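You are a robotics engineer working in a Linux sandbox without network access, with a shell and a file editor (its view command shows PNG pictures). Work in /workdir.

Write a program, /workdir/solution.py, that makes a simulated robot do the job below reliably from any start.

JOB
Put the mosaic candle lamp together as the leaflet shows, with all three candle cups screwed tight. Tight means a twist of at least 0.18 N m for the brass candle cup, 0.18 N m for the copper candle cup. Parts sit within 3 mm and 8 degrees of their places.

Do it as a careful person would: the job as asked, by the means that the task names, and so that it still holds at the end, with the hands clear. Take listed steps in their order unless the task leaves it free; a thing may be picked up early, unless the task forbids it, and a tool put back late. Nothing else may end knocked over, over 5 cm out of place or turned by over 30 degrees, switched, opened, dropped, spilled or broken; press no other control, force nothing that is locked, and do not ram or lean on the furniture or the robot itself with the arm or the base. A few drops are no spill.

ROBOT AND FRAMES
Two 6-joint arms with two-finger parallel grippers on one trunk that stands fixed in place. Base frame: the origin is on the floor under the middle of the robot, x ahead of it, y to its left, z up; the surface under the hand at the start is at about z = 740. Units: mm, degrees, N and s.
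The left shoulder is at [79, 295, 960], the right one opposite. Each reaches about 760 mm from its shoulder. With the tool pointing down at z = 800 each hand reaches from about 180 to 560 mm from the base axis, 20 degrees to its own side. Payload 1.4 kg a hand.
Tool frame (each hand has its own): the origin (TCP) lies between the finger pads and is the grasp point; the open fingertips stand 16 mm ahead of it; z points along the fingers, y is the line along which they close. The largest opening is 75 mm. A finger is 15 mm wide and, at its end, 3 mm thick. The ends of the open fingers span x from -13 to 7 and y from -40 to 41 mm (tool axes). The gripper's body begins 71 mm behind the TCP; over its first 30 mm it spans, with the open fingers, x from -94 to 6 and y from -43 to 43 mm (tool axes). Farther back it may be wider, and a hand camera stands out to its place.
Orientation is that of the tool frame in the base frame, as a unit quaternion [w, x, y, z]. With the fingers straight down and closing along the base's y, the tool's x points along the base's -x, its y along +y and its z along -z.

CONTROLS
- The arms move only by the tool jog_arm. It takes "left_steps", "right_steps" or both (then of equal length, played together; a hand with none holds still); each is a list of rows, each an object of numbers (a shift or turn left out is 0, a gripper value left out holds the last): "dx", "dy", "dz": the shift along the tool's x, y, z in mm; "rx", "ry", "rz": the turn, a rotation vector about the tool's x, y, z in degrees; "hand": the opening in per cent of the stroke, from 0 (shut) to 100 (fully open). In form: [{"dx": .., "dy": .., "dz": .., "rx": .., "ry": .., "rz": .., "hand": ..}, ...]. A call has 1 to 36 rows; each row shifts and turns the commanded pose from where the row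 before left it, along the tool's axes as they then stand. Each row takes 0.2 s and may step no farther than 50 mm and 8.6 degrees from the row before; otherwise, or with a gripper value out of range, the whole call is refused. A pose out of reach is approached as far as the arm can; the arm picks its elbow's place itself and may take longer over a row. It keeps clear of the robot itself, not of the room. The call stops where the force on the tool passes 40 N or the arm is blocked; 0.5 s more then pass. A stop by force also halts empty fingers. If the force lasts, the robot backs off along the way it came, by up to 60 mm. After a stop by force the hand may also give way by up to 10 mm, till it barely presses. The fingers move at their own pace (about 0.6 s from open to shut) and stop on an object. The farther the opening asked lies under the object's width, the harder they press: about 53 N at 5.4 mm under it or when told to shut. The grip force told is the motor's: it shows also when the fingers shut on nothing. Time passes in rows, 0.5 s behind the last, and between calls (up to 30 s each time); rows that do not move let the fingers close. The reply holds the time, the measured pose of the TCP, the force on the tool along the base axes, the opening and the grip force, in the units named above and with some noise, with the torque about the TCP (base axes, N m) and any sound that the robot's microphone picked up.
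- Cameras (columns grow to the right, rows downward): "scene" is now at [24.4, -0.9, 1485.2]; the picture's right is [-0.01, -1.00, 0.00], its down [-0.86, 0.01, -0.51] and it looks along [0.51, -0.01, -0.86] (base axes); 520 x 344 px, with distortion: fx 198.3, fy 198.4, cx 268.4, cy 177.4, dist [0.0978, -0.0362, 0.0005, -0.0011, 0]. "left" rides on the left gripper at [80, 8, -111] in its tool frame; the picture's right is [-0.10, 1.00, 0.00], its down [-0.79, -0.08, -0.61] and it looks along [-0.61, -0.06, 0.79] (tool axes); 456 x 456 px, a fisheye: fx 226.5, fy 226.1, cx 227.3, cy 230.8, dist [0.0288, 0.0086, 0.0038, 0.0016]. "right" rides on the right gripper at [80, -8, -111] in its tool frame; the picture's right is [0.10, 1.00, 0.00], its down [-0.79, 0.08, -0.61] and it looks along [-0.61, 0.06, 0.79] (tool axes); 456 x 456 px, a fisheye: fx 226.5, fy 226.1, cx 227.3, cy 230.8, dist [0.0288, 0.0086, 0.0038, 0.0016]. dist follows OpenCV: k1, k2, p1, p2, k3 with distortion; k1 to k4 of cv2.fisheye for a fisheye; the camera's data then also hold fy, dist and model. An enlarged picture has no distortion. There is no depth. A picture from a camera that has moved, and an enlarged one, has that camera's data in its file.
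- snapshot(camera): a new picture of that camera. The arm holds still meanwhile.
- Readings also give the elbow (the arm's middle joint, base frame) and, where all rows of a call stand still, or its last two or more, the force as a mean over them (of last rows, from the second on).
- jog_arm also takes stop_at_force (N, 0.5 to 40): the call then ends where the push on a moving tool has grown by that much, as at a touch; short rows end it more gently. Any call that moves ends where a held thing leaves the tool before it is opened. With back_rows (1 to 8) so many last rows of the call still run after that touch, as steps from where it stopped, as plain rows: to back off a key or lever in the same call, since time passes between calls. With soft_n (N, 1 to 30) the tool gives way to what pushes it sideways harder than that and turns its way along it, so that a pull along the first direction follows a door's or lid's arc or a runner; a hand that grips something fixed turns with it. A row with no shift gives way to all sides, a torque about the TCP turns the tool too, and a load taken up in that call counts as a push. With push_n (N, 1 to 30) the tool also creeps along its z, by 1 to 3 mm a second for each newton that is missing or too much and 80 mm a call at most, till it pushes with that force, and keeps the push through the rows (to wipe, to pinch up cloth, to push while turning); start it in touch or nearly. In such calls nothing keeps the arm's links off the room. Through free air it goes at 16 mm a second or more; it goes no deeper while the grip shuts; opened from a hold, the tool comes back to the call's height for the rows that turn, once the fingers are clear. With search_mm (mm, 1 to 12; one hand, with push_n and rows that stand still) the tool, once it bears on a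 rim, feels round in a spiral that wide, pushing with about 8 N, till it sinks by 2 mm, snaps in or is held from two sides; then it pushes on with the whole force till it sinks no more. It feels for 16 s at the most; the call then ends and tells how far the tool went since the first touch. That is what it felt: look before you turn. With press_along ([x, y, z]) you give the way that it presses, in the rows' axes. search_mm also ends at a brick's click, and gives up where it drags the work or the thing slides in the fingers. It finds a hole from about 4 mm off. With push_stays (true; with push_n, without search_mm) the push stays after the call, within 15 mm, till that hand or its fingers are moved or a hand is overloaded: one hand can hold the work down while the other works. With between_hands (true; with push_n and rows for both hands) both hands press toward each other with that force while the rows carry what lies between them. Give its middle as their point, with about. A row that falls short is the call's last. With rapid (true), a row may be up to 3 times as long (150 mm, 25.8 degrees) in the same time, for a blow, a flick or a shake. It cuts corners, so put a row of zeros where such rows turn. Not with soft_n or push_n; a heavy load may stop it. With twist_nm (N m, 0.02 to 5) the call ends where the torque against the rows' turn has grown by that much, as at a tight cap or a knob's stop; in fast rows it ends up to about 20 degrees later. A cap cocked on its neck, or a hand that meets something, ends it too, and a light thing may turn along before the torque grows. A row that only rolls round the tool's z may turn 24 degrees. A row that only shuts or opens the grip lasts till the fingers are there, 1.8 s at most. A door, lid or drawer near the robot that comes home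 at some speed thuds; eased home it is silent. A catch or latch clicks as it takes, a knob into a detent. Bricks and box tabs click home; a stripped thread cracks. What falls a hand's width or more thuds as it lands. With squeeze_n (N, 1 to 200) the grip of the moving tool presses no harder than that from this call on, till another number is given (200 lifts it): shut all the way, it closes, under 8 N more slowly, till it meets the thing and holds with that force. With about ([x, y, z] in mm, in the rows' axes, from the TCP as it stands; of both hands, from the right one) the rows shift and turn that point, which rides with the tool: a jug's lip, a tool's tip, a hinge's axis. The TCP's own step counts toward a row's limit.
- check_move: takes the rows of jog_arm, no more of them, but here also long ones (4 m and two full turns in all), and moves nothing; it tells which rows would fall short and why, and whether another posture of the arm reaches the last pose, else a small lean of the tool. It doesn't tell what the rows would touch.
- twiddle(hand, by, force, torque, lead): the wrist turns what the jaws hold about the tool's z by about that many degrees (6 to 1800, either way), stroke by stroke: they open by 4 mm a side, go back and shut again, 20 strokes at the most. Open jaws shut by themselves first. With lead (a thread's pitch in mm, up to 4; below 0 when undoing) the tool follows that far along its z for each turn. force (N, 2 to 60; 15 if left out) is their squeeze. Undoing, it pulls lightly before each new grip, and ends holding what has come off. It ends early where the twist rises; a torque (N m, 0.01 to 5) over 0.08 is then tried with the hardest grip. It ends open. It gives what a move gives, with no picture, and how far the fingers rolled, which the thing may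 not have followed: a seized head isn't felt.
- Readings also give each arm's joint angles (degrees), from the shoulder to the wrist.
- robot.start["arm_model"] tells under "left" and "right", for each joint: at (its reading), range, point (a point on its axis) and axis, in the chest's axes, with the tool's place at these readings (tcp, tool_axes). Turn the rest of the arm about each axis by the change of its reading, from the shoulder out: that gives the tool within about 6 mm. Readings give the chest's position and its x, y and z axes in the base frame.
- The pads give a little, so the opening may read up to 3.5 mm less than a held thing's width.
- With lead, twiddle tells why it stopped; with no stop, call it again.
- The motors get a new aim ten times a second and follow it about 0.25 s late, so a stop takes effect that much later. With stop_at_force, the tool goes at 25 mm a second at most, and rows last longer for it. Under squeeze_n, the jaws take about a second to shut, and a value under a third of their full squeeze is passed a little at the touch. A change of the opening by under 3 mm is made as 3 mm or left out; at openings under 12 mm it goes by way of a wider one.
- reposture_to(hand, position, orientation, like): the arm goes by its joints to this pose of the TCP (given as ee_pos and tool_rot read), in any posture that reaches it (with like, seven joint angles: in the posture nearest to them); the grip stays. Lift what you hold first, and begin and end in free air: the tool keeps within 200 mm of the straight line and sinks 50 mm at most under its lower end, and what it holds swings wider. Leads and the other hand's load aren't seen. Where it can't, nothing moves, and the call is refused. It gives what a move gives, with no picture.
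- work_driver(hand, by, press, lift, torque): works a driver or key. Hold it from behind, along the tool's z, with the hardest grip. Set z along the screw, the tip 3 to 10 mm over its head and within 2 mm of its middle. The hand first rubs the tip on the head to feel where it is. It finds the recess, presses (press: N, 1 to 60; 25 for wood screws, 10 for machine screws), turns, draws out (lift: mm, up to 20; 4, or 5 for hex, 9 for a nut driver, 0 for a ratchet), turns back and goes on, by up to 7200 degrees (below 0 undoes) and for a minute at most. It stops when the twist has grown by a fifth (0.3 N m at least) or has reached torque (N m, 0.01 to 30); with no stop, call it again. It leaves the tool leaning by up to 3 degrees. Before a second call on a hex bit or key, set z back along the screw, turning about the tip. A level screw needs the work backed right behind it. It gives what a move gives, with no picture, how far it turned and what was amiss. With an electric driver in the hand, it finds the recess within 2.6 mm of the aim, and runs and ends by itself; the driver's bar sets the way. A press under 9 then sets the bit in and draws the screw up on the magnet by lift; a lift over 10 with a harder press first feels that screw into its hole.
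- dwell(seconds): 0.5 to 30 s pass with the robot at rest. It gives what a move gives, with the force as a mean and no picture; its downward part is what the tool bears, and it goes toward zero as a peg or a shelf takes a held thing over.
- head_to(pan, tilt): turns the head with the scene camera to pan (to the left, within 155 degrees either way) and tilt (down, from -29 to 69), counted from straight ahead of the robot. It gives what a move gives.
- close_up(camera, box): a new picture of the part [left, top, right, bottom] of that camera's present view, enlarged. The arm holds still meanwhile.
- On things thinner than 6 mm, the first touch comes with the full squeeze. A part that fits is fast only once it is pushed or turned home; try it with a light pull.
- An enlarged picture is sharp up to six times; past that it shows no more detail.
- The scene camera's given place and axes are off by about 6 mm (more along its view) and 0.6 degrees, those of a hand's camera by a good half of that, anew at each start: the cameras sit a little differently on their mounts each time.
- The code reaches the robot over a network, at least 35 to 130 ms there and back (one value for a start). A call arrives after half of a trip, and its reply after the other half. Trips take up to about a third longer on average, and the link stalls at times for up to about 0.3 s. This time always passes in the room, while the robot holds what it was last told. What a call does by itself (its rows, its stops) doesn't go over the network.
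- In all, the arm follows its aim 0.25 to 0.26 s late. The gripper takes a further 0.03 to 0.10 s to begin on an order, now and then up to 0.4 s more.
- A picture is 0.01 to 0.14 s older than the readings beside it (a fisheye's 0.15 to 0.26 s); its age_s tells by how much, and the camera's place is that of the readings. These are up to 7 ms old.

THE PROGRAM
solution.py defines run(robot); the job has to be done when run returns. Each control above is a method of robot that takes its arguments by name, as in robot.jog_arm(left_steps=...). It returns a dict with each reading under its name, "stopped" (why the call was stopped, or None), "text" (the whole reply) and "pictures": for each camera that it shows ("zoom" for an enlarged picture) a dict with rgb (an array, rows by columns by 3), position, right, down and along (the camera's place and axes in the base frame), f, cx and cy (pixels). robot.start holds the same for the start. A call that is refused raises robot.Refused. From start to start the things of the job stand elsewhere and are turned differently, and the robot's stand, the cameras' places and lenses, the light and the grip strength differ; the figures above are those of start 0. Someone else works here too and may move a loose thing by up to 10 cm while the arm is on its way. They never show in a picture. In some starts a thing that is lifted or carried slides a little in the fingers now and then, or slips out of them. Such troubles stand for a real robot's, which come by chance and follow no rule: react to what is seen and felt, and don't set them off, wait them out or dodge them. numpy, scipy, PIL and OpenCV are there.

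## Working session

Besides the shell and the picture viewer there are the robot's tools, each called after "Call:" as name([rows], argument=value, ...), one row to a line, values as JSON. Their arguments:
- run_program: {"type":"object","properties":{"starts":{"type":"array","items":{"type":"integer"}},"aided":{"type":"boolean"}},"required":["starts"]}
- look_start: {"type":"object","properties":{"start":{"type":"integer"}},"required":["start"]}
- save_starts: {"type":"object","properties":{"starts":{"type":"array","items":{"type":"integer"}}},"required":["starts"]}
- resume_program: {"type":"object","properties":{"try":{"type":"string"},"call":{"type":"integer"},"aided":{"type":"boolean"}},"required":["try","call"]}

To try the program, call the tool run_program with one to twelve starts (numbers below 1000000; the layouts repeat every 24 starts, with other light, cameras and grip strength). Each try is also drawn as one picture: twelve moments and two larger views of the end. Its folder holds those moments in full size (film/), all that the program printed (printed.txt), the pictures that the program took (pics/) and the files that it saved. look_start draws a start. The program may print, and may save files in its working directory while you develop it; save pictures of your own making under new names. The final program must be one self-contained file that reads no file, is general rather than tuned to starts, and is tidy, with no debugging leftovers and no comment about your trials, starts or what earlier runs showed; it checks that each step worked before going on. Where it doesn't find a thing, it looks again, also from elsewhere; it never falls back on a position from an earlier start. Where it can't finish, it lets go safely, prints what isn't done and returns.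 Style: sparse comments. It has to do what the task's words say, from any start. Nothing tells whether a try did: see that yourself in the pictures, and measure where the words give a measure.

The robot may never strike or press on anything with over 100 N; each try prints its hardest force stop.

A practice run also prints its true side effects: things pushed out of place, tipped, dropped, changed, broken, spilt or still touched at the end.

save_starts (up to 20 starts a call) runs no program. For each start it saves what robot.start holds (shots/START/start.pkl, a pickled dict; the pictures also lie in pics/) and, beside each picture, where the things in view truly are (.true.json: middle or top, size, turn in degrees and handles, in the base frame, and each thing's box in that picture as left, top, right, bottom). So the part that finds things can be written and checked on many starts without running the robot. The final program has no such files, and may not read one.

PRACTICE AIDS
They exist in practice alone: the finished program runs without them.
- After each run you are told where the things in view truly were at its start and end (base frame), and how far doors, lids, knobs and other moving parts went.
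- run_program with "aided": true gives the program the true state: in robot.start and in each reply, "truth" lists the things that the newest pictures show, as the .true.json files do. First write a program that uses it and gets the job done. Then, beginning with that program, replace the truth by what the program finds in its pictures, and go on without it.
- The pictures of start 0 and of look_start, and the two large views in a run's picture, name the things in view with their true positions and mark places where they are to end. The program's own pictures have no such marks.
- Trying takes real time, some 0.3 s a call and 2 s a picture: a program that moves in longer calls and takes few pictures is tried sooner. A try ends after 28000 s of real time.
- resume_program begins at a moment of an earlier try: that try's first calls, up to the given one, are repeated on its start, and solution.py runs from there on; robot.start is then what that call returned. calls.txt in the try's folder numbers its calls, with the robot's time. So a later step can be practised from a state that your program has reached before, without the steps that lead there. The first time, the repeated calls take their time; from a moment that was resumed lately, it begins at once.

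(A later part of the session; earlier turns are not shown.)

```bash
cd /workdir; cat src/80_bench.py
```

```text
# ---------------------------------------------------------------- keeping track of the things

FAIR_MATCH, GOOD_MATCH = .38, .55
PLATFORM = (Block((-100, -436, 845), (163, 436, 862)), HERE)
# Where the left hand looks for parts that the head does not see: x, y, z, heading, tilt.
LOOKOUTS = [(480, 230, 1030, 0, 20), (310, 330, 960, 0, 0), (310, 130, 960, 0, 0), (600, 150, 1030, 0, 45), (270, 560, 980, 50, 15)]


class Bench(Planner):
    """Moves the arms about in free air and keeps the places of the things up to date."""

    def __init__(self, rig):
        super().__init__(rig)
        self.missing = [Thing(rig.belief, *part) for part in PARTS]
        self.foot, self.top, self.alarms, self.stale = self.missing[0], None, [], True

    def others(self, *skip):
        groups = [solids("leaflet", T) for T in self.leaflets] + [thing.bodies for thing in self.things if thing not in skip]
        return sum(groups, [PLATFORM])

    def travel(self, arm, T, opening=None):
        q, room = arm.solve(T)
        if room < -3:
            raise Trouble(f"the {arm.name} arm cannot reach there")
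        if arm.sweep(self.route(arm, q, max(arm.gap, opening or 0)), opening=opening):
            raise Trouble(f"the {arm.name} arm met something")

    def park(self, arm):
        if arm.miss(parking(arm.side)) > 70:
            self.travel(arm, parking(arm.side))

    def use(self, arm):
        self.park(self.rig.arms[arm.side > 0])

    def lose(self, thing):
        self.things.remove(thing)
        self.missing.append(thing)
        thing.carrier, thing.fitted, self.stale = None, False, True

    def gather(self, chart, region):
        """Looks for the missing parts in a chart."""
        wanted = [(thing.kind, thing.colour) for thing in self.missing]
        for part, base, seat, _ in find(chart, region, wanted, self.others()):
            thing = next(thing for thing in self.missing if (thing.kind, thing.colour) == part)
            thing.put(base, seat, 12)
            fit = Sighting([chart], thing, thing.bodies, thing.middle, self.others())
            if fit.match > .3 and fit.surprise < 2:
                fit.accept()
            self.missing.remove(thing)
            self.things.append(thing)

    def survey(self):
        """Charts the table with the head camera, and with the hands' where that is not enough."""
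        head = self.rig.head
        for arm in self.rig.arms:
            self.park(arm)
        wide = head.turn(0, 58)
        chart = Chart([head.close_up(apply(wide.T, np.array([[u - .3, v - .198, 1], [u + .3, v + .198, 1]]) * 800))
                       for v in (-.195, .185) for u in (-.575, 0, .575)])
        if self.top is None:
            self.top = chart.table_top()
            self.leaflets, self.rim = chart.leaflet(self.top), ConvexHull(on_table(*np.nonzero(self.top))[::7, :2]).equations
        for thing in self.loose() + [thing for thing in self.things if thing is self.foot and len(self.lamp()) < 2]:
            shown = chart.draw(thing.bodies) > 0
            if shown.any() and (chart.valid & (chart.draw(self.others(thing)) == 0))[shown].mean() > .6:
                fit = Sighting([chart], thing, thing.bodies, thing.middle, self.others(thing))
                if fit.match < .3 or chart.solid[shown].mean() < .5:
                    self.lose(thing)
        self.gather(chart, self.top)
        for (x, y, z, yaw, tilt), arm in itertools.product(LOOKOUTS, self.rig.arms):
            T = pose([x, arm.side * y, z]) @ aimed(rad(arm.side * yaw), rad(tilt))
            if self.missing and effort(arm, T[None], 60, self.rows(), [0])[0] < NEVER:
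                self.use(arm)
                self.travel(arm, T)
                chart = Chart([arm.snapshot()])
                self.gather(chart, self.top | chart.table_top())
        self.stale = False

    def glance(self, arm, spot):
        """Makes sure that nothing unknown lies near the spot."""
        chart = Chart([arm.snapshot()])
        bare = self.top & chart.valid & ~morph(chart.draw(self.others()), cv2.MORPH_DILATE, disc(14))
        if 2 * (bare & chart.solid).sum() >= bare.sum():
            return
        X = on_table(*np.nonzero(morph(bare & chart.solid, cv2.MORPH_OPEN, disc(5))))
        near = norm(X[:, :2] - spot[:2], axis=1) < 170
        for alarm in self.alarms:
            near &= norm(X - alarm, axis=1) > 25
        if near.any():
            self.alarms += list(X[near][::max(1, near.sum() // 20)])
            self.stale = True
            raise Trouble("something has been moved")

    def look(self, arm, thing, riders=(), frame=None, pivot=None, tries=2):
        """Takes a close look at a thing and what rides on it, and gives its pose as seen."""
        group = [thing, *riders]
        frame, pivot = (thing.corners(), thing.middle) if frame is None else (frame, pivot)
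        turns = rad([0, -10, 10, -20, 20] if thing.lying else [0, -4, 4, -8, 8] if thing.kind == "bar" and not thing.fitted else [0])
        for attempt in range(tries):
            if attempt:
                thing.loosen(7)
            search = min(3 + 3 * np.sqrt(np.diag(thing.spread(arm.blind_view(), pivot)[1])[:3].max()), 32)
            view = arm.close_up((frame[:, None] + box_corners(-search, search)).reshape(-1, 3))
            bodies, others = [body for each in group for body in each.bodies], self.others(*group)
            fit = max((Sighting([view], thing, bodies, pivot, others, search, nudge(np.r_[np.zeros(5), turn], pivot)) for turn in turns),
                      key=lambda fit: fit.match - .01 * fit.surprise)
            if fit.match > (FAIR_MATCH if norm(fit.found[:3]) < 8 else GOOD_MATCH) and fit.count > 40 and fit.surprise < 5:
                return fit.accept()
        return None

    def sight(self, arm, thing):
        """As look, for a thing that has to be there."""
        seen = self.look(arm, thing)
        if seen is None:
            if not thing.fitted:
                self.lose(thing)
            raise Trouble(f"the {thing} is not where it was")
        return seen

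    def facing_right(self, arm, thing):
        """Checks which end of a lying part is which, and puts that right."""
        view = arm.close_up(thing.corners(8))
        flips = [nudge(np.r_[np.zeros(5), turn], thing.middle) @ thing.T for turn in (0, np.pi)]
        fits = [Fit([view], solids(thing.kind, T), thing.middle, (4, 4, 1, .01, .01, .2), 8, self.others(thing)) for T in flips]
        wrong = fits[1].match > max(fits[0].match, FAIR_MATCH)
        if wrong:
            thing.put(fits[1].M @ flips[1] @ inv(thing.seat), thing.seat)
        return not wrong

    def in_hand(self, arm):
        """Measures how the load sits between the fingers; tells whether it was seen there."""
        thing, tool = arm.load, arm.tool
        axes, pads = np.kron(np.eye(2), tool[:3, :3]), apply(tool, [0, 0, 6])
        turns = [np.zeros(3), *(rad(a) * tool[:3, 1] for a in (-40, -20, 20, 40)), *(rad(a) * EZ for a in (-18, 18))]
        slips = [up(-drop) @ nudge(np.r_[0, 0, 0, turn], pads) for drop in (0, 15, 30) for turn in turns]
        for slide, guesses in ((3, slips[:1]), (10, slips)) if arm.gap > 4 else ():
            view = arm.close_up(np.vstack([apply(slip, thing.corners(slide + 2)) for slip in guesses[::len(turns)]]))
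            doubt = axes @ np.diag(np.square([slide, 1.5, slide, slide / 100, slide / 50, slide / 100])) @ axes.T
            fit = max((Fit([view], solids(thing.kind, slip @ thing.T), pads, doubt, slide + 1) for slip in guesses),
                      key=lambda fit: fit.match * (fit.count > 40))
            if fit.match > GOOD_MATCH:
                thing.seat = inv(tool) @ fit.M @ fit.bodies[0][1]
                return True
        return False

    def square_rod(self, doubt=np.inf):
        """Measures how the square part of the rod is turned; doubt is how many degrees the belief may be off."""
        foot, offs = self.foot, np.arange(-45, 45)
        turns, scores = heading(foot.T[:3, 0]) + rad(offs), -(offs / doubt) ** 2 / 20
        for arm, yaws in itertools.product(self.nearest_arms(foot), (range(-30, 31, 15), (-75, -60, 60, 75), (-120, -90, 90, 120))):
            if self.viewpoint([arm], foot, yaws, [15, 30, 45, 60], [120, 160, 200, 240]):
                seen = self.sight(arm, foot)
                scores += rod_scores(arm.close_up(apply(seen, box_corners([-12, -12, 82], [12, 12, 146]))), seen[:3, 3], turns)
                best = scores.argmax()
                self.rig.belief.reset(foot.slot[2:], turns[best], .01)
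                if scores[best] > scores[np.abs(wrap(offs - offs[best], 90)) > 6].max() + .15:
                    return

    def nearest_arms(self, thing):
        return sorted(self.rig.arms, key=lambda arm: norm(thing.middle - shoulder(arm.side)))

    def viewpoint(self, arms, thing, yaws, tilts, heights):
        """Takes the first of the arms that can get there to a safe pose from which its camera shows the thing."""
        poses = np.array([pose([*thing.middle[:2], thing.T[2, 3] + height]) @ spin(2, rad(yaw)) @ pose([back, 0, 0]) @ aimed(0, rad(tilt))
                          for yaw in yaws for tilt in tilts for height in heights
                          for back in [100 - (height + 100) * np.tan(rad(min(tilt + 25, 55)))]])
        for arm in arms:
            costs = effort(arm, poses, 60, self.rows() + [0, 0, 0, 0, 0, 20, 0, 20], [0], 2)
            if costs.min() < NEVER:
                self.use(arm)
                self.travel(arm, poses[costs.argmin()], 60)
                return arm
        return None

    def calibrate(self, arm):
        """Looks at a few things from several postures, to learn how arm and camera are off."""
        marks = sorted((thing for thing in self.loose() if thing.kind not in ("cup", "bar")),
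                       key=lambda thing: norm(thing.middle[:2] - [430, 250 * arm.side]))
        for yaw, tilt in ((0, 0), (-80, -22), (80, -22), (0, 45), (80, 20), (-80, 20)):
            if any(self.viewpoint([arm], mark, [yaw - 15, yaw, yaw + 15], [tilt], [150, 190]) for mark in marks[:4]):
                if not yaw and not tilt:
                    Fingers(arm).learn(arm)
                view = arm.blind_view()
                shown = [thing for thing in marks if view.shows(thing.corners(10), 50).all()
                         and len(outline(view, thing.bodies, self.others(thing))) > .7 * len(outline(view, thing.bodies))]
                for thing in sorted(shown, key=lambda thing: norm(thing.middle - view.eye))[:3]:
                    if self.look(arm, thing) is None:
                        marks.remove(thing)
                        self.lose(thing)
```

```bash
cd /workdir; cat src/62_scan.py src/60_things.py
```

```text
# ---------------------------------------------------------------- finding things on the table

CHART_TOP, CHART_SIZE = np.array([950.0, 900]), np.array([920, 1800])


def disc(r):
    return cv2.getStructuringElement(cv2.MORPH_ELLIPSE, (2 * r + 1,) * 2)


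def morph(mask, how, kernel):
    return cv2.morphologyEx(mask.astype(np.uint8), how, kernel) > 0


def contours(mask):
    return cv2.findContours(mask.astype(np.uint8), cv2.RETR_EXTERNAL, cv2.CHAIN_APPROX_NONE)[0]


def on_table(rows, columns):
    return np.stack(np.broadcast_arrays(CHART_TOP[0] - rows, CHART_TOP[1] - columns, TABLE), -1)


def front_width(X):
    return np.mean([np.ptp(X[X[:, 0] < X[:, 0].min() + depth, 1]) for depth in (3, 6)])


class Chart(View):
    """Views from one place, redrawn as if the camera looked straight down, at a pixel a millimetre."""

    def __init__(self, views):
        first, eye = views[0], views[0].eye
        coarse = on_table(*np.indices(CHART_SIZE // 4) * 4 + 1.5)
        steep = norm(coarse[..., :2] - eye[:2], axis=-1) < 1.5 * (eye[2] - TABLE)
        rgb, self.valid = np.zeros((*CHART_SIZE, 3), np.uint8), np.zeros(CHART_SIZE, bool)
        for view in views:
            seen = steep.copy()
            seen[steep] = view.shows(coarse[steep], 3)
            seen = cv2.resize(seen.astype(np.float32), None, fx=4, fy=4) > .8
            rgb[seen] = sample(view.rgb, cv2.resize(view.project(coarse), None, fx=4, fy=4))[seen]
            self.valid |= seen
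        cy, cx = CHART_TOP - eye[:2]
        super().__init__(dict(rgb=rgb, position=eye, right=-EY, down=-EX, along=-EZ, f=eye[2] - TABLE, cx=cx, cy=cy), screens=first.screens)
        mount = inv(first.T) @ self.T
        self.slot, self.model = first.slot, lambda x: first.model(x) @ mount
        self.read_colours()

    def read_colours(self):
        """Tint is redness, greenness and brightness against the bare table near by."""
        logs = np.log(cv2.GaussianBlur(self.rgb.astype(np.float32), (0, 0), .8) + 6)
        tint = logs @ np.array([[1, 0, -1], [-.5, 1, -.5], [.33, .33, .33]], np.float32).T
        inner = np.s_[150:720:3, 370:1430:3]
        if self.valid[inner].any():
            tint -= np.median(tint[inner][self.valid[inner]], axis=0)
        bare = (self.valid & (np.abs(tint) < [.2, .08, .6]).all(-1))[::4, ::4, None].astype(np.float32)
        ground = cv2.GaussianBlur(np.dstack([tint[::4, ::4] * bare, bare]), (0, 0), 10)
        self.tint = tint - cv2.resize(ground[..., :3] / (ground[..., 3:] + .01), None, fx=4, fy=4)
        a, b, light = self.tint.transpose(2, 0, 1)
        dark = 1 - light.clip(max=0)
        solid = (a / .2 / dark) ** 2 + (b / .09 / dark) ** 2 + (light.clip(0) / .35) ** 2 > 1
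        solid = morph(morph(solid & self.valid, cv2.MORPH_CLOSE, disc(2)), cv2.MORPH_OPEN, disc(2))
        _, labels, stats, _ = cv2.connectedComponentsWithStats((~solid).astype(np.uint8))
        self.solid = solid | (stats[:, cv2.CC_STAT_AREA] < 1500)[labels]

    def draw(self, bodies, mask=None, corner=(0, 0)):
        """Adds what the bodies cover to the mask."""
        mask = np.zeros(CHART_SIZE, np.uint8) if mask is None else mask
        for shape, T in bodies:
            for piece in shape.pieces:
                X = apply(T, piece)
                X[:, 2] = X[:, 2].clip(max=self.eye[2] - 15)
                cv2.fillConvexPoly(mask, cv2.convexHull(np.round((self.project(X) - corner) * 8).astype(np.int32)), 1, shift=3)
        return mask

    def table_top(self):
        _, labels, stats, _ = cv2.connectedComponentsWithStats(morph(self.valid & ~self.solid, cv2.MORPH_OPEN, disc(20)).astype(np.uint8))
        bare = labels == 1 + stats[1:, cv2.CC_STAT_AREA].argmax()
        top = cv2.fillConvexPoly(np.zeros(CHART_SIZE, np.uint8), cv2.convexHull(cv2.findNonZero(bare.astype(np.uint8))), 1)
        return morph(top, cv2.MORPH_ERODE, disc(6))

    def leaflet(self, top):
        """The pose of the leaflet, if it is seen: the middle of its front edge, with x pointing behind it."""
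        paper = self.solid & top & (np.abs(self.tint[..., :2] - [.3, .02]) < [.3, .09]).all(-1) & (self.tint[..., 2] > 0)
        paper = cv2.fillPoly(np.zeros(CHART_SIZE, np.uint8), contours(morph(paper, cv2.MORPH_CLOSE, disc(8))), 1)
        outlines = contours(morph(paper, cv2.MORPH_OPEN, disc(16)))
        if not outlines:
            return []
        X = on_table(*max(outlines, key=cv2.contourArea)[:, 0, ::-1].T)
        turn = max(spin(2, rad(np.arange(-60, 60.1, .5))), key=lambda turn: front_width(apply(inv(turn), X)))
        X = apply(inv(turn), X)
        y = X[X[:, 0] < X[:, 0].min() + 100, 1]
        return [turn @ pose([X[:, 0].min(), y.min() + 210 if y.mean() > 0 else y.max() - 210, TABLE])]


# Redness and greenness of the paints.
TINTS = {"brass": (1.1, .21), "copper": (1.1, -.05), "white": (.33, .02), "painted": (-.22, .15), "blue": (.1, -.02), "red": (.85, -.14)}
# Angles at which a part can rest, the usual one first.
PITCHES = {"foot": (0,), "bar": (0,), "bell": (0, 114, 180), "ball": (0, 90, 180), "column": (0, 90), "pan": (0, 180),
           "cup": (88, 0, 180), "candle": (0, 90), "shade": (0, 90, 180)}


@functools.cache
def resting(kind, pitch):
    T = spin(1, rad(pitch)) @ up(-HEIGHT[kind] / 2)
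    return up(-min(apply(T @ offset, piece)[:, 2].min() for shape, offset in SHAPES[kind] for piece in shape.pieces)) @ T


def placements(chart, evidence, blob, kind, colour):
    """Ways in which a part could account for a blob, with their scores."""
    rows, columns = blob
    spot, out = on_table(rows.mean(), columns.mean()), []
    for rank, pitch in enumerate(PITCHES[kind]):
        seat = resting(kind, pitch)
        scale = 1 - (apply(seat, [0, 0, min(HEIGHT[kind] / 2, 12 if kind == "foot" else 99)])[2]) / chart.f
        start = pose([*(chart.eye + (spot - chart.eye) * scale)[:2], TABLE])
        for yaw in range(0, 180, 5 if kind == "bar" else 15 if pitch % 180 else 180):
            T = start @ spin(2, rad(yaw)) @ seat
            bodies = solids(kind, T)[:1 if kind == "foot" else None]
            U = chart.project(np.vstack([apply(P, box_corners(shape.low, shape.high)) for shape, P in bodies]).clip(max=chart.eye + [1e4, 1e4, -15]))
            corner, size = U.min(0).astype(int) - 8, np.ptp(U, axis=0).astype(int) + 16
            if size.max() > 400:
                break
            shape = chart.draw(bodies, np.zeros(size[::-1], np.uint8), corner)
            if not len(rows) / (30 if len(rows) > 6000 else 8) < shape.sum() < 2.2 * len(rows):
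                break
            ring = cv2.dilate(shape, disc(7)) - cv2.dilate(shape, disc(3))
            rx, ry = np.ptp(columns) // 2, np.ptp(rows) // 2
            window = np.ix_(np.arange(corner[1] - ry, corner[1] + size[1] + ry).clip(0, CHART_SIZE[0] - 1),
                            np.arange(corner[0] - rx, corner[0] + size[0] + rx).clip(0, CHART_SIZE[1] - 1))
            e, solid = evidence[window], (evidence[window] > 0).astype(np.float32)
            total = lambda image, mask: cv2.matchTemplate(image, mask.astype(np.float32), cv2.TM_CCORR)
            a, b = (total(chart.tint[..., k][window] * solid, shape) / (total(solid, shape) + 1) - TINTS[colour][k] for k in (0, 1))
            score = total(e, shape) / shape.sum() - total(solid, ring) / ring.sum() - (np.hypot(a / .3, b / .08) - 1).clip(0) / 2
            i, j = np.unravel_index(score.argmax(), score.shape)
            if score[i, j] < -.1 and kind != "bar":
                break
            out.append((score[i, j] - .2 * (rank > 0), pose([(ry - i) * scale, (rx - j) * scale, 0]) @ T @ inv(seat), seat))
    return sorted(out, key=lambda each: -each[0])


def find(chart, region, wanted, known):
    """Looks for the wanted parts (kind, colour) in the region; known bodies are passed over."""
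    wanted, known, found, rated = list(wanted), list(known), [], {}
    while wanted:
        open_ = region & chart.valid & ~morph(chart.draw(known), cv2.MORPH_DILATE, disc(3))
        evidence = np.where(chart.solid, 1, -1).astype(np.float32) * open_
        count, labels, stats, _ = cv2.connectedComponentsWithStats(morph(evidence > 0, cv2.MORPH_OPEN, disc(3)).astype(np.uint8))
        guesses = []
        for k in np.flatnonzero((stats[:, cv2.CC_STAT_AREA] > 200) & (stats[:, cv2.CC_STAT_AREA] < 60000)):
            key = tuple(stats[k])
            if key not in rated:
                blob = np.nonzero(labels == k)
                rated[key] = [guess for part in set(wanted) for guess in confirmed(chart, placements(chart, evidence, blob, *part), part, known)]
            guesses += [guess for guess in rated[key] if guess[1] in wanted]
        score, part, base, seat = max(guesses, key=lambda guess: guess[0], default=(0,) * 4)
        if score < .9:
            break
        wanted.remove(part)
        found.append((part, base, seat, score))
        known += solids(part[0], base @ seat)
    return found


def confirmed(chart, guesses, part, known):
    """Scores the best placements by their edges too."""
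    for score, base, seat in guesses[:2]:
        if score > .3:
            for turn in (0, np.pi) if abs(seat[2, 2]) < .9 else (0,):
                T = base @ spin(2, turn)
                fit = Fit([chart], solids(part[0], T @ seat), T[:3, 3], (2, 2, .01, 1e-4, 1e-4, .1), fixed=known)
                yield score + fit.match, part, fit.M @ T, seat


PARTS = [("foot", "brass"), ("bell", "brass"), ("ball", "painted"), ("bar", "brass"), ("column", "brass"), *[("pan", "brass")] * 3,
         *[("cup", "brass")] * 2, ("cup", "copper"), *[("candle", "white")] * 3, *[("shade", "blue")] * 2, ("shade", "red")]


# ---------------------------------------------------------------- things, and looking at them

PLAY = np.square([.8, .8, 1, *rad([.12, .12, .12])])


class Thing:
    """A part. Its seat is its pose on what carries it: an arm, another part, or else its own
    place (x, y, turn) on the table."""

    def __init__(self, belief, kind, colour):
        self.belief, self.kind, self.colour = belief, kind, colour
        self.slot, self.seat, self.carrier, self.fitted = belief.add(np.zeros(3), np.ones(3)), HERE, None, False
        self.bound_for, self.grips_tried = None, collections.Counter()

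    def __str__(self):
        return f"{self.colour} {self.kind}"

    def put(self, base, seat=HERE, doubt=2):
        self.seat, self.carrier = seat, None
        self.belief.reset(self.slot, [*base[:2, 3], heading(base[:3, 0])], 0)
        self.loosen(doubt)

    def loosen(self, doubt):
        turns = .02 if self.lying or self.kind == "bar" else .002 * (self.kind == "foot")
        self.belief.P[self.slot, self.slot] += np.square([doubt, doubt, doubt * turns])

    def model(self, x):
        return pose([x[0], x[1], TABLE]) @ spin(2, x[2]) @ self.seat

    @property
    def T(self):
        if self.carrier is None:
            return self.model(self.belief.x[self.slot])
        return (self.carrier.tool if isinstance(self.carrier, Arm) else self.carrier.T) @ self.seat

    @property
    def bodies(self):
        return solids(self.kind, self.T)

    @property
    def middle(self):
        return apply(self.T, [0, 0, HEIGHT[self.kind] / 2])

    @property
    def lying(self):
        return abs(self.T[2, 2]) < .9

    @property
    def raised(self):
        return self.T[2, 3] > TABLE + 45

    def corners(self, margin=0):
        low, high = EXTENT[self.kind]
        return apply(self.T, box_corners(low - margin, high + margin))

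    def spread(self, view, pivot):
        """How the thing's pose in the view depends on the belief, and how uncertain it is."""
        H = self.belief.slopes(self.slot, self.model, pivot) - self.belief.slopes(view.slot, view.model, pivot)
        return H, H @ self.belief.P @ H.T + np.diag(PLAY)


class Fingers(Thing):
    """An arm's own fingertips, which show how its camera sits."""

    def __init__(self, arm):
        self.belief, self.slot, self.carrier = arm.rig.belief, arm.slot, None
        self.model = functools.partial(true_tool, arm.side, arm.q)
        self.wires = [Wire((FINGERTIP + [0, arm.gap / 2, 0]) * [1, side, 1]) for side in (1, -1)]

    def learn(self, arm):
        view = arm.close_up(apply(self.T, np.vstack([wire.P for wire in self.wires]) * 1.15))
        view.screens = ()
        fit = Sighting([view], self, [(wire, self.T) for wire in self.wires], self.T[:3, 3], search=7)
        if fit.match > .5 and fit.surprise < 5:
            fit.accept()


class Sighting(Fit):
    """Fit of bodies that go with a thing to views taken from one place."""

    def __init__(self, views, thing, bodies, pivot, others=(), search=0, start=HERE):
        for view in views:
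            view.T = view.model(thing.belief.x[view.slot])
        self.thing, (self.H, self.spread) = thing, thing.spread(views[0], pivot)
        super().__init__(views, bodies, pivot, self.spread, search, others, start=start)
        self.found, self.left = twist(self.M, pivot), np.linalg.inv(self.info / 4 + self.prior)
        self.surprise = np.sqrt(self.found @ self.prior @ self.found)

    def accept(self):
        """Learns from the fit, and gives the thing's pose just as it was seen."""
        view, belief = self.views[0], self.thing.belief
        seen = inv(view.T) @ self.M @ self.thing.T
        belief.learn(self.H, self.spread, self.found, self.left)
        return view.model(belief.x[view.slot]) @ seen
```

```bash
cd /workdir; cat src/85_hands.py
```

```text
# ---------------------------------------------------------------- picking up, setting down and sliding

SQUEEZE = {"shade": 25, "candle": 15}
STUCK = 9  # N of pull: more than any one part weighs


def righted(tool, thing, goal):
    """The tool pose, near the planned one, that brings the held part to the goal."""
    T, axis = tool @ thing.seat, goal[:3, 2]
    if abs(axis[2]) < .9:
        axis = apply(spin(2, heading(T[:3, 2]) - heading(axis)), axis)
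    turn = nudge(np.r_[np.zeros(3), swing(T[:3, 2], axis)], np.zeros(3))
    if thing.kind == "bar":
        turn = spin(2, wrap(heading(goal[:3, 0]) - heading((turn @ T)[:3, 0]), np.pi)) @ turn
    middle = [0, 0, HEIGHT[thing.kind] / 2]
    return pose(apply(goal, middle) - apply(turn @ T, middle)) @ turn @ tool


class Hands(Bench):
    def hover(self, arm, T, opening):
        """Goes to a pose from which the hand will work straight down, and notes the way back."""
        self.travel(arm, T, None if arm.load else opening)
        arm.way_out = T[2, 3], opening

    def go(self, arm, T):
        if arm.line(T, rest=2):
            raise Trouble(f"the {arm.name} hand met something")
        arm.settle(T, 3, 2)

    def draw_up(self, arm, height):
        """Lifts the hand. A load that sticks to the lamp is lowered again and let go."""
        aim, count = arm.aim, int(height / 12) + 1 if arm.load and arm.load.raised else 1
        for _ in range(count):
            arm.shift(arm.tool, up(height / count) @ arm.tool, pace=14, rest=2)
            if arm.load and arm.load.raised and arm.push < -STUCK:
                arm.play(between(arm.aim, aim, np.linspace(0, 1, 9)), rest=2)
                self.lose(arm.load)
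                self.let_go(arm)
                raise Trouble("a part sticks to the lamp")

    def rise(self, arm):
        height = arm.way_out[0] - arm.tool[2, 3]
        if height > 8:
            self.draw_up(arm, height)
        arm.way_out = 0, arm.way_out[1]

    def let_go(self, arm):
        arm.fingers(arm.way_out[1], rest=3)
        arm.load = None
        self.rise(arm)

    def roomy(self, thing, move, tool):
        rows = self.rows([thing], self.things)
        return effort(move.arm, tool[None], move.grip.opening, rows, [0, 25])[0] < NEVER

    def take(self, thing, move):
        """Closes the hand on a part."""
        arm, grip, lift = move.arm, move.grip, lifts_for(thing.kind)[-1]
        thing.grips_tried[arm.name, grip.key] += 1
        self.use(arm)
        self.hover(arm, up(lift) @ thing.T @ move.hold, grip.opening)
        if thing.lying and not self.facing_right(arm, thing):
            raise Trouble(f"the {thing} lies the other way round")
        seen = self.sight(arm, thing)
        self.glance(arm, thing.middle)
        if not self.roomy(thing, move, thing.T @ move.hold):
            raise Trouble(f"there is less room round the {thing} than it seemed")
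        above = thing.corners()[:, 2].max() + 24 - (seen @ move.hold)[2, 3]
        for height in [above] * int(above < lift - 15) + [10]:
            self.go(arm, up(height) @ seen @ move.hold)
            seen = self.sight(arm, thing)
        arm.settle(up(8) @ seen @ move.hold, 2)
        if arm.lower(seen @ move.hold, 4) > 5:
            raise Trouble(f"the hand does not get down to the {thing}")
        arm.slack = inv(arm.read) @ arm.aim
        arm.fingers(0, squeeze_n=SQUEEZE.get(thing.kind, 200), rest=4)
        if not grip.width - 7 < arm.gap < grip.width + (9 if thing.lying else 3):
            thing.loosen(4)
            raise Trouble(f"the hand missed the {thing}")
        arm.width = arm.gap
        return seen

    def pick(self, thing, move):
        arm, seen = move.arm, self.take(thing, move)
        seat = inv(arm.tool) @ seen
        thing.carrier, thing.seat = arm, pose(-apply(seat, [0, 0, HEIGHT[thing.kind] / 2]) * EY) @ seat
        arm.load, arm.picked_at, arm.fumbles = thing, arm.tool, 0
        self.rise(arm)
        self.check_load(arm)

    def check_load(self, arm):
        thing = arm.load
        if not self.in_hand(arm):
            raise Trouble(f"the {thing} has slipped")

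    def placing(self, thing, move, goal):
        place = righted(move.place, thing, goal)
        if not self.roomy(thing, move, up(2) @ place):
            raise Trouble(f"the {thing} sits badly in the hand")
        return place

    def set_down(self, thing, move):
        arm, goal = move.arm, move.goal
        self.hover(arm, up(100) @ self.placing(thing, move, goal), move.grip.opening)
        self.glance(arm, goal[:3, 3])
        self.check_load(arm)
        self.go(arm, up(18) @ self.placing(thing, move, goal))
        self.check_load(arm)
        place = self.placing(thing, move, goal)
        arm.settle(up(14) @ place, 1.5)
        if arm.lower(up(-6) @ place) > 12:
            raise Trouble(f"something is in the way of the {thing}")
        seat = resting(thing.kind, min(PITCHES[thing.kind], key=lambda pitch: abs(pitch - lean(goal))))
        thing.put(pose(thing.middle) @ spin(2, heading(thing.T[:3, 0 if goal[2, 2] > .9 else 2])), seat)
        self.let_go(arm)
        self.sight(arm, thing)

    def back_off(self, arm):
        """Draws a hand up out of a step that has gone wrong, and sees whether it has lost its load."""
        if arm.load is None and arm.way_out[0]:
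            self.let_go(arm)
        self.rise(arm)
        if arm.load and arm.gap < 4:
            self.lose(arm.load)
            arm.load = None

    def unload(self, arm):
        """Sets the load down at a free place or, failing that, by feel where it came from."""
        thing, arm.fumbles = arm.load, arm.fumbles + 1
        move = arm.fumbles < 3 and self.in_hand(arm) and self.carry(thing)
        if move:
            return self.set_down(thing, move)
        self.hover(arm, up(110) @ arm.picked_at, min(arm.gap + 14, STROKE))
        self.go(arm, up(50) @ arm.picked_at)
        arm.lower(up(-4) @ arm.picked_at)
        self.lose(thing)
        self.let_go(arm)

    def slide(self, thing, move):
        """Drags a part over the table, and gives the jaws' gap. The hand bears most of the foot's weight, or it would tip."""
        self.take(thing, move)
        arm, at = move.arm, move.arm.tool
        seat, level, share = inv(at) @ thing.T, at[2, 3], 13 if thing is self.foot else 0
        path = [T for a, b in zip([at, *move.place], move.place) for T in between(a, b, [.5, 1])]
        try:
            for T in [at] * 5 + path + path[-1:] * 4:
                rise = arm.tool[2, 3] - level
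                ease = np.clip((arm.push + share) / 2, -3, np.clip(6 - rise, 0, 4)) if share else -np.clip(rise - 1, 0, 2) * (arm.push < 3)
                start = between(up(level - at[2, 3]) @ at, up(-rise) @ arm.tool, .3)
                if arm.shift(start, up(level + ease - T[2, 3]) @ T, pace=7, rest=0) or arm.miss(T) > 60 or arm.gap < arm.width - 5:
                    raise Trouble(f"the {thing} does not slide")
                at = T
        finally:
            flat = pose(((arm.tool - at) @ seat)[:3, 3] * [1, 1, 0]) @ at
            for T in between(arm.aim, arm.reading_at(flat) @ arm.slack, np.linspace(.1, 1, 10)):
                if arm.play([T]) or arm.push > 0:
                    break
            T, gap = arm.tool @ seat, arm.gap
            if thing is self.foot:
                T = T @ spin(2, wrap(heading(arm.tool[:3, 1]) - heading(T[:3, 0]), np.pi / 2))
            thing.put(T, doubt=4)
            self.let_go(arm)
        self.sight(arm, thing)
        return gap
```

```bash
cd /workdir; cat src/90_job.py
```

```text
# ---------------------------------------------------------------- the job

TIGHT = .38  # N m over the wrist's own friction: twice what is asked, as the reading is rough
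THREAD = 3.2  # how far over its seat a cup rests before it is turned


class Job(Hands):
    def __init__(self, rig):
        super().__init__(rig)
        self.bar = next(thing for thing in self.missing if thing.kind == "bar")
        self.stacks, self.done, self.uncalibrated, self.slack_cup = {side: [] for side in (1, 0, -1)}, 0, list(rig.arms), None

    def fetch(self, thing, target=None, entry=None, keep_out=(), depth=0):
        """Gets a part into the right hand for the target, or else out of the way."""
        for _ in range(10):
            move = self.carry(thing, target, entry, keep_out)
            if move is None:
                blockers, space = self.crowding(thing)
                if blockers and depth < 3:
                    for other in blockers:
                        self.fetch(other, keep_out=[*keep_out, space], depth=depth + 1)
                elif thing.kind in ("bar", "pan"):
                    self.haul(thing)
                else:
                    break
            else:
                self.pick(thing, move)
                if move.final:
                    return move
                self.set_down(thing, move)
                if target is None:
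                    return None
        raise Trouble(f"no way to move the {thing}")

    def haul(self, thing):
        """Clears a way for the foot, the bar or a pan, and slides it."""
        for _ in range(8):
            move, blockers, space = {"foot": self.drag_foot, "bar": self.drag_bar, "pan": self.drag_pan}[thing.kind](thing)
            if move is None:
                break
            if thing is self.foot:
                self.site = move.goal
                blockers += [other for other in self.trapped() if other not in blockers]
            if not blockers:
                return self.slide(thing, move)
            for other in blockers:
                self.fetch(other, keep_out=[space])
        raise Trouble(f"no way to slide the {thing}")

    def site_foot(self):
        """Brings the foot to where both arms reach the whole lamp."""
        if self.foot in self.missing:
            self.stale = True
            raise Trouble("the foot is not to be seen")
        self.site = self.foot.T
        self.square_rod()
        for _ in range(3):
            on_flats = self.haul(self.foot) < 8.7
            self.square_rod(4 if on_flats else np.inf)
            if awkwardness(self.foot.T) < awkwardness(self.site) + 3:
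                break
        self.site, self.foot.fitted = self.foot.T, True

    def anchor(self, side):
        return self.bar if side else self.foot

    def seat_for(self, side, z):
        """A place on the lamp, in its anchor's frame."""
        if side:
            return pose([np.sign(self.bar.T[1, 0]) * side * ARM_REACH, 0, z - self.bar.seat[2, 3]])
        return inv(self.foot.T) @ across(self.foot.T) @ up(z)

    def look_at_lamp(self, arm, side, top, tries=2):
        anchor = self.anchor(side)
        T = anchor.T @ self.seat_for(side, 0)
        low = [-34, -34, min(top - 30, 114 if side else 159)] if side or len(self.stacks[0]) > 3 else [-66, -66, 0]
        frame = np.vstack([apply(T, box_corners(low, np.abs(low))[::2]), apply(T, box_corners([-15, -15, top], [15, 15, top]))])
        return self.look(arm, anchor, self.stacks[side], frame, apply(T, [0, 0, top]), tries)

    def inspect(self, arm, thing, side, z):
        """A part's pose as it is seen on the lamp, and that pose counted from its seat."""
        anchor, (low, high) = self.anchor(side), EXTENT[thing.kind]
        home, below = anchor.T @ self.seat_for(side, z), [each for each in (anchor, *self.stacks[side]) if each is not thing]
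        view = arm.close_up(apply(home, box_corners(np.minimum(low, -30) * [1, 1, .3] - 8, np.maximum(high, 30) + 8)))
        plays, doubt, rod = [HERE], (1.5, 1.5, 1, .003, .003, .002), anchor.T[:3, 3]
        if side:
            # The bar has play on the rod: it swings and see-saws.
            hinge, doubt = unit(np.cross(EZ, home[:3, 3] - rod)), (2, 2, 3, .02, .02, .02)
            plays = [nudge(np.r_[0, 0, 0, rad(dip * hinge + turn * EZ)], rod) for dip in (0, 2.5, 5) for turn in (0, -3, 3)]
        bases = [Fit([view], [(shape, play @ T) for each in below for shape, T in each.bodies], home[:3, 3], doubt, 7,
                     self.others(thing, *below), solids(thing.kind, play @ home)) for play in plays]
        best = np.argmax([base.match for base in bases])
        home = bases[best].M @ plays[best] @ home
        fit = max((Fit([view], solids(thing.kind, T), home[:3, 3], (2, 2, 3, .04, .04, .05), 4, self.others(thing))
                   for T in (thing.T, *up(np.array([0, 5, 10, 16])) @ home)), key=lambda fit: fit.match)
        seen = fit.M @ fit.bodies[0][1]
        return (seen, inv(home) @ seen) if min(bases[best].match, fit.match) > .5 and fit.count > 35 else (None, None)

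    def confirm(self, thing, side, z, arm=None):
        """Looks, from other places too if need be, whether a part sits where it belongs."""
        anchor, perch = self.anchor(side), None
        thing.carrier, thing.seat = anchor, self.seat_for(side, z)
        for yaws in [()] * bool(arm) + [(-15, 0, 15), (45, 60, 75), (-45, -60, -75)]:
            if yaws:
                arm = self.viewpoint(self.nearest_arms(thing), thing, yaws, [0, 15, 30], [90, 120, 150, 180])
            if arm:
                self.look_at_lamp(arm, side, z + HEIGHT[thing.kind])
                seen, off = self.inspect(arm, thing, side, z)
                if seen is not None:
                    if norm(off[:2, 3]) < 3.5 and off[2, 3] < 3.5 + THREAD * (thing.kind == "cup") and lean(off) < 7:
                        return self.enrol(thing, side, z, seen)
                    perch = seen
        if perch is None:
            self.lose(thing)
        else:
            base = pose([*perch[:2, 3], TABLE]) @ spin(2, heading(perch[:3, 0]))
            thing.put(base, inv(base) @ perch)
            thing.bound_for = side, z
        raise Trouble(f"the {thing} is not in its place")

    def enrol(self, thing, side, z, seen):
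        thing.fitted, thing.bound_for = True, None
        if thing is self.bar:
            thing.put(seen, up(z), 1.5)
        else:
            self.stacks[side].append(thing)
        if thing.kind == "cup":
            self.slack_cup = thing
        else:
            self.done += 1

    def aside(self, arm, tool, points):
        """The pose nearest to the given one from which the load does not hide the points."""
        view, rows = arm.blind_view(), self.rows()
        shifts = np.array([(x, y, 0) for x in range(-72, 73, 8) for y in range(-72, 73, 8)])
        for T in pose(shifts[np.argsort(norm(shifts, axis=1))]) @ tool:
            X = apply(arm.tool @ inv(T), points)
            if (view.shows(X).all() and not any(hides(shape, apply(inv(P), X), apply(inv(P), view.eye)).any() for shape, P in arm.load.bodies)
                    and effort(arm, T[None], arm.gap, rows, [0])[0] < NEVER
                    and clearance(carried(SKIN[arm.load.kind], T[None] @ arm.load.seat), rows)[0] > 4):
                return T
        return tool

    def seek(self, arm):
        """Feels round for the hole, and follows it down."""
        down = -arm.read[2, :3]
        arm.play([], rest=3, push_n=3, search_mm=4, press_along=[float(d) for d in down])

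    def present(self, thing, move, side, z, top):
        """Brings the held part over its place."""
        arm, anchor, seat, entry = move.arm, self.anchor(side), self.seat_for(side, z), top - z
        mouth = apply(anchor.T @ seat @ up(entry), box_corners([-9, -9, -6], [9, 9, 0]))
        self.hover(arm, self.aside(arm, up(entry + 22) @ self.placing(thing, move, anchor.T @ seat), mouth), move.grip.opening)
        self.check_load(arm)
        anchor.loosen(1.5)
        if self.look_at_lamp(arm, side, top) is None:
            self.stale = True
            raise Trouble("the lamp is not where it was")
        self.go(arm, up(entry + 20) @ self.placing(thing, move, anchor.T @ seat))

    def line_up(self, thing, move, side, z, top):
        """Centres the held part just over the rod or stud; gives the tool's pose at which it would be home."""
        arm, anchor, seat = move.arm, self.anchor(side), self.seat_for(side, z)
        place = righted(move.place, thing, anchor.T @ seat)
        for _ in range(3):
            arm.settle(up(top - z + 12) @ place, 1.5)
            seen = self.look_at_lamp(arm, side, top, 1)
            self.check_load(arm)
            home = (anchor.T if seen is None else seen) @ seat
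            place = righted(move.place, thing, home)
            if norm((thing.T - home)[:2, 3]) < 1.5:
                break
        return place

    def thread_on(self, arm, place, entry):
        """Lowers a part over the rod or stud, or into its cup; tells whether it got home."""
        left = arm.lower(up(entry - 6) @ place, 2) + entry - 6
        for attempt in range(4):
            if left < entry - 3:
                left = arm.lower(up(-5) @ place, 4, .3) - 5
            elif attempt:
                break
            if arm.load is self.bar and 9 < left < 16:
                place, left = self.key_bar(arm, place, left)
            if left < 3:
                return True
            self.seek(arm)
            left = (arm.tool - place)[2, 3]
        return False

    def key_bar(self, arm, place, rest):
        """Turns the bar to and fro on the rod's shoulder till its square hole takes."""
        for angle in rad([6, -6, 12, -12, 18, -18, 24, -24, 0]):
            turned = nudge(np.r_[np.zeros(5), angle], self.foot.middle) @ place
            arm.settle(up(rest + 2) @ turned, 1.5, 3)
            left = arm.lower(up(-5) @ turned, 3, .3) - 5
            if left < rest - 3:
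                self.rig.belief.x[self.foot.slot[2]] += angle
                break
        return turned, left

    def set_on_stud(self, arm, place, side, z):
        """Lowers a cup onto its thread. The bar tips under a push, so only a look tells whether it has entered."""
        arm.lower(up(1) @ place, 2)
        for attempt in range(2):
            if attempt:
                self.seek(arm)
            seen, off = self.inspect(arm, arm.load, side, z)
            if seen is not None and off[2, 3] < THREAD + 2.5 and norm(off[:2, 3]) < 2.5:
                return True
        return False

    def step(self, kind, colour, side, z, top):
        for thing in self.missing:
            if thing.bound_for == (side, z):
                thing.bound_for = None
                self.missing.remove(thing)
                self.things.append(thing)
                return self.confirm(thing, side, z)
        choice = [thing for thing in self.loose() if (thing.kind, thing.colour) == (kind, colour)]
        if not choice:
            self.stale = True
            raise Trouble(f"no {colour} {kind} is to be seen")
        thing = max(choice, key=lambda thing: (thing.raised, side * thing.T[1, 3]))
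        move = self.fetch(thing, self.anchor(side).T @ self.seat_for(side, z), top - z + 22)
        arm, thing.bound_for = move.arm, (side, z)
        self.present(thing, move, side, z, top)
        for _ in range(4):
            place = self.line_up(thing, move, side, z, top)
            if self.set_on_stud(arm, place, side, z) if kind == "cup" else self.thread_on(arm, place, top - z):
                break
            self.draw_up(arm, max(0, top - z + 12 - (arm.tool - place)[2, 3]))
        else:
            raise Trouble(f"the {thing} does not go on")
        thing.carrier, thing.seat, thing.bound_for = self.anchor(side), self.seat_for(side, z), None
        self.let_go(arm)
        self.confirm(thing, side, z, arm)

    def widest_stroke(self, cup):
        """The arm that can turn the cup farthest in one go, and the headings from and to which."""
        yaws, rows, best = np.arange(-176, 177, 4.0), self.rows([cup], self.lamp()), (0, None, 0, 0)
        poses = cup.T @ up(28) @ spin(2, -heading(cup.T[:3, 0])) @ aimed(rad(yaws), 0)
        for arm in self.nearest_arms(cup):
            q, room = arm.solve(poses)
            free = (effort(arm, poses, 42, rows, [0, 35]) < NEVER) & (room > 3) & (np.abs(q[:, 5]) < Q_HIGH[5] - rad(8))
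            for usable, run in itertools.groupby(zip(free, yaws), lambda each: each[0]):
                run = [yaw for _, yaw in run]
                if usable and run[-1] - run[0] > best[0] + 20:
                    best = run[-1] - run[0], arm, run[-1], run[0]
        if best[1] is None:
            raise Trouble(f"no room to turn the {cup}")
        return best[1:]

    def tighten(self, arm, T):
        """Twists with the hardest grip; tells whether the cup bore that, and how far the hand has turned."""
        arm.roll(T, 8, rest=3)
        idle, turned = arm.reading("ft_torque")[2], 8
        arm.fingers(0, squeeze_n=200, rest=4)
        while True:
            arm.roll(T @ spin(2, rad(turned)), 5, rest=3)
            torque, turned = arm.reading("ft_torque")[2] - idle, turned + 5
            if torque > TIGHT or torque < (turned - 13) * .008 or turned > 50:
                return torque > TIGHT, turned

    def square_bar(self, arm, T):
        """Tightening has swung the bar to the end of its play; this swings it back, by the cup at T."""
        rod = self.foot.T
        angle = np.clip(wrap(heading(rod[:3, 0]) - heading((T - rod)[:3, 3]), np.pi / 2), 0, rad(6))
        turn = nudge(np.r_[np.zeros(5), angle], rod[:3, 3])
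        arm.fingers(0, squeeze_n=12, rest=4)
        arm.settle(turn @ T)
        self.bar.put(turn @ self.bar.T, self.bar.seat, 1.5)

    def screw(self, cup, side, z):
        """Runs a cup down with a light grip, which slips when it is home, and then tightens it."""
        arm, first, last = self.widest_stroke(cup)
        self.use(arm)
        self.hover(arm, pose(cup.T[:3, 3] + 63 * EZ) @ aimed(rad(first), 0), 42)
        tight, total = False, 0
        while total < 2600:
            self.anchor(side).loosen(2)
            self.look_at_lamp(arm, side, z + HEIGHT["cup"])
            seen, off = self.inspect(arm, cup, side, z)
            if seen is None:
                raise Trouble(f"the {cup} is not to be seen on its stud")
            T, turned = pose([*seen[:2, 3], TABLE + z + 28]) @ aimed(rad(first), 0), 0
            arm.settle(T, 2, 3)
            if tight:
                if off[2, 3] > 2:
                    raise Trouble(f"the {cup} binds before it is home")
                if side < 0:
                    self.square_bar(arm, T)
                self.slack_cup, self.done = None, self.done + 1
                return self.let_go(arm)
            if off[2, 3] < .8 or total > 1000:
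                tight, turned = self.tighten(arm, T)
            if not tight:
                arm.fingers(0, squeeze_n=12, rest=4)
                if arm.gap < 20 or arm.roll(T @ spin(2, rad(turned)), first - last - turned, 1.5):
                    raise Trouble(f"the {cup} does not turn")
                total, turned = total + first - last, first - last
            arm.fingers(42, rest=2)
            arm.roll(T @ spin(2, rad(turned)), -turned, -1.5 * (not tight), rest=2)
        raise Trouble(f"the {cup} does not get tight")

    def advance(self):
        for arm in self.rig.arms:
            self.back_off(arm)
        loaded = [arm for arm in self.rig.arms if arm.load]
        if self.stale:
            self.survey()
        elif loaded:
            self.unload(loaded[0])
        elif self.uncalibrated:
            self.calibrate(self.uncalibrated[0])
            del self.uncalibrated[0]
        elif not self.foot.fitted:
            self.site_foot()
        elif self.slack_cup:
            self.screw(self.slack_cup, *STEPS[self.done][2:4])
        else:
            self.step(*STEPS[self.done])

    def assemble(self):
        """Works through the leaflet; whatever goes wrong is tidied up, looked at anew and tried again."""
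        setbacks = collections.Counter()
        while self.done < len(STEPS):
            try:
                self.advance()
            except MISHAPS:
                stage = self.done, self.foot.fitted
                setbacks[stage] += 1
                if setbacks[stage] > 15:
                    raise

    def withdraw(self):
        for arm in self.rig.arms * 3:
            with contextlib.suppress(*MISHAPS):
                self.back_off(arm)
                if arm.load:
                    self.unload(arm)
                self.park(arm)


def run(robot):
    job = Job(Rig(robot))
    try:
        job.assemble()
        print("The lamp is put together and its three cups are tight.")
    except MISHAPS as trouble:
        print(f"Stopped: {trouble}. Not done:", ", ".join(f"{colour} {kind}" for kind, colour, *_ in STEPS[job.done:]))
    job.withdraw()
```

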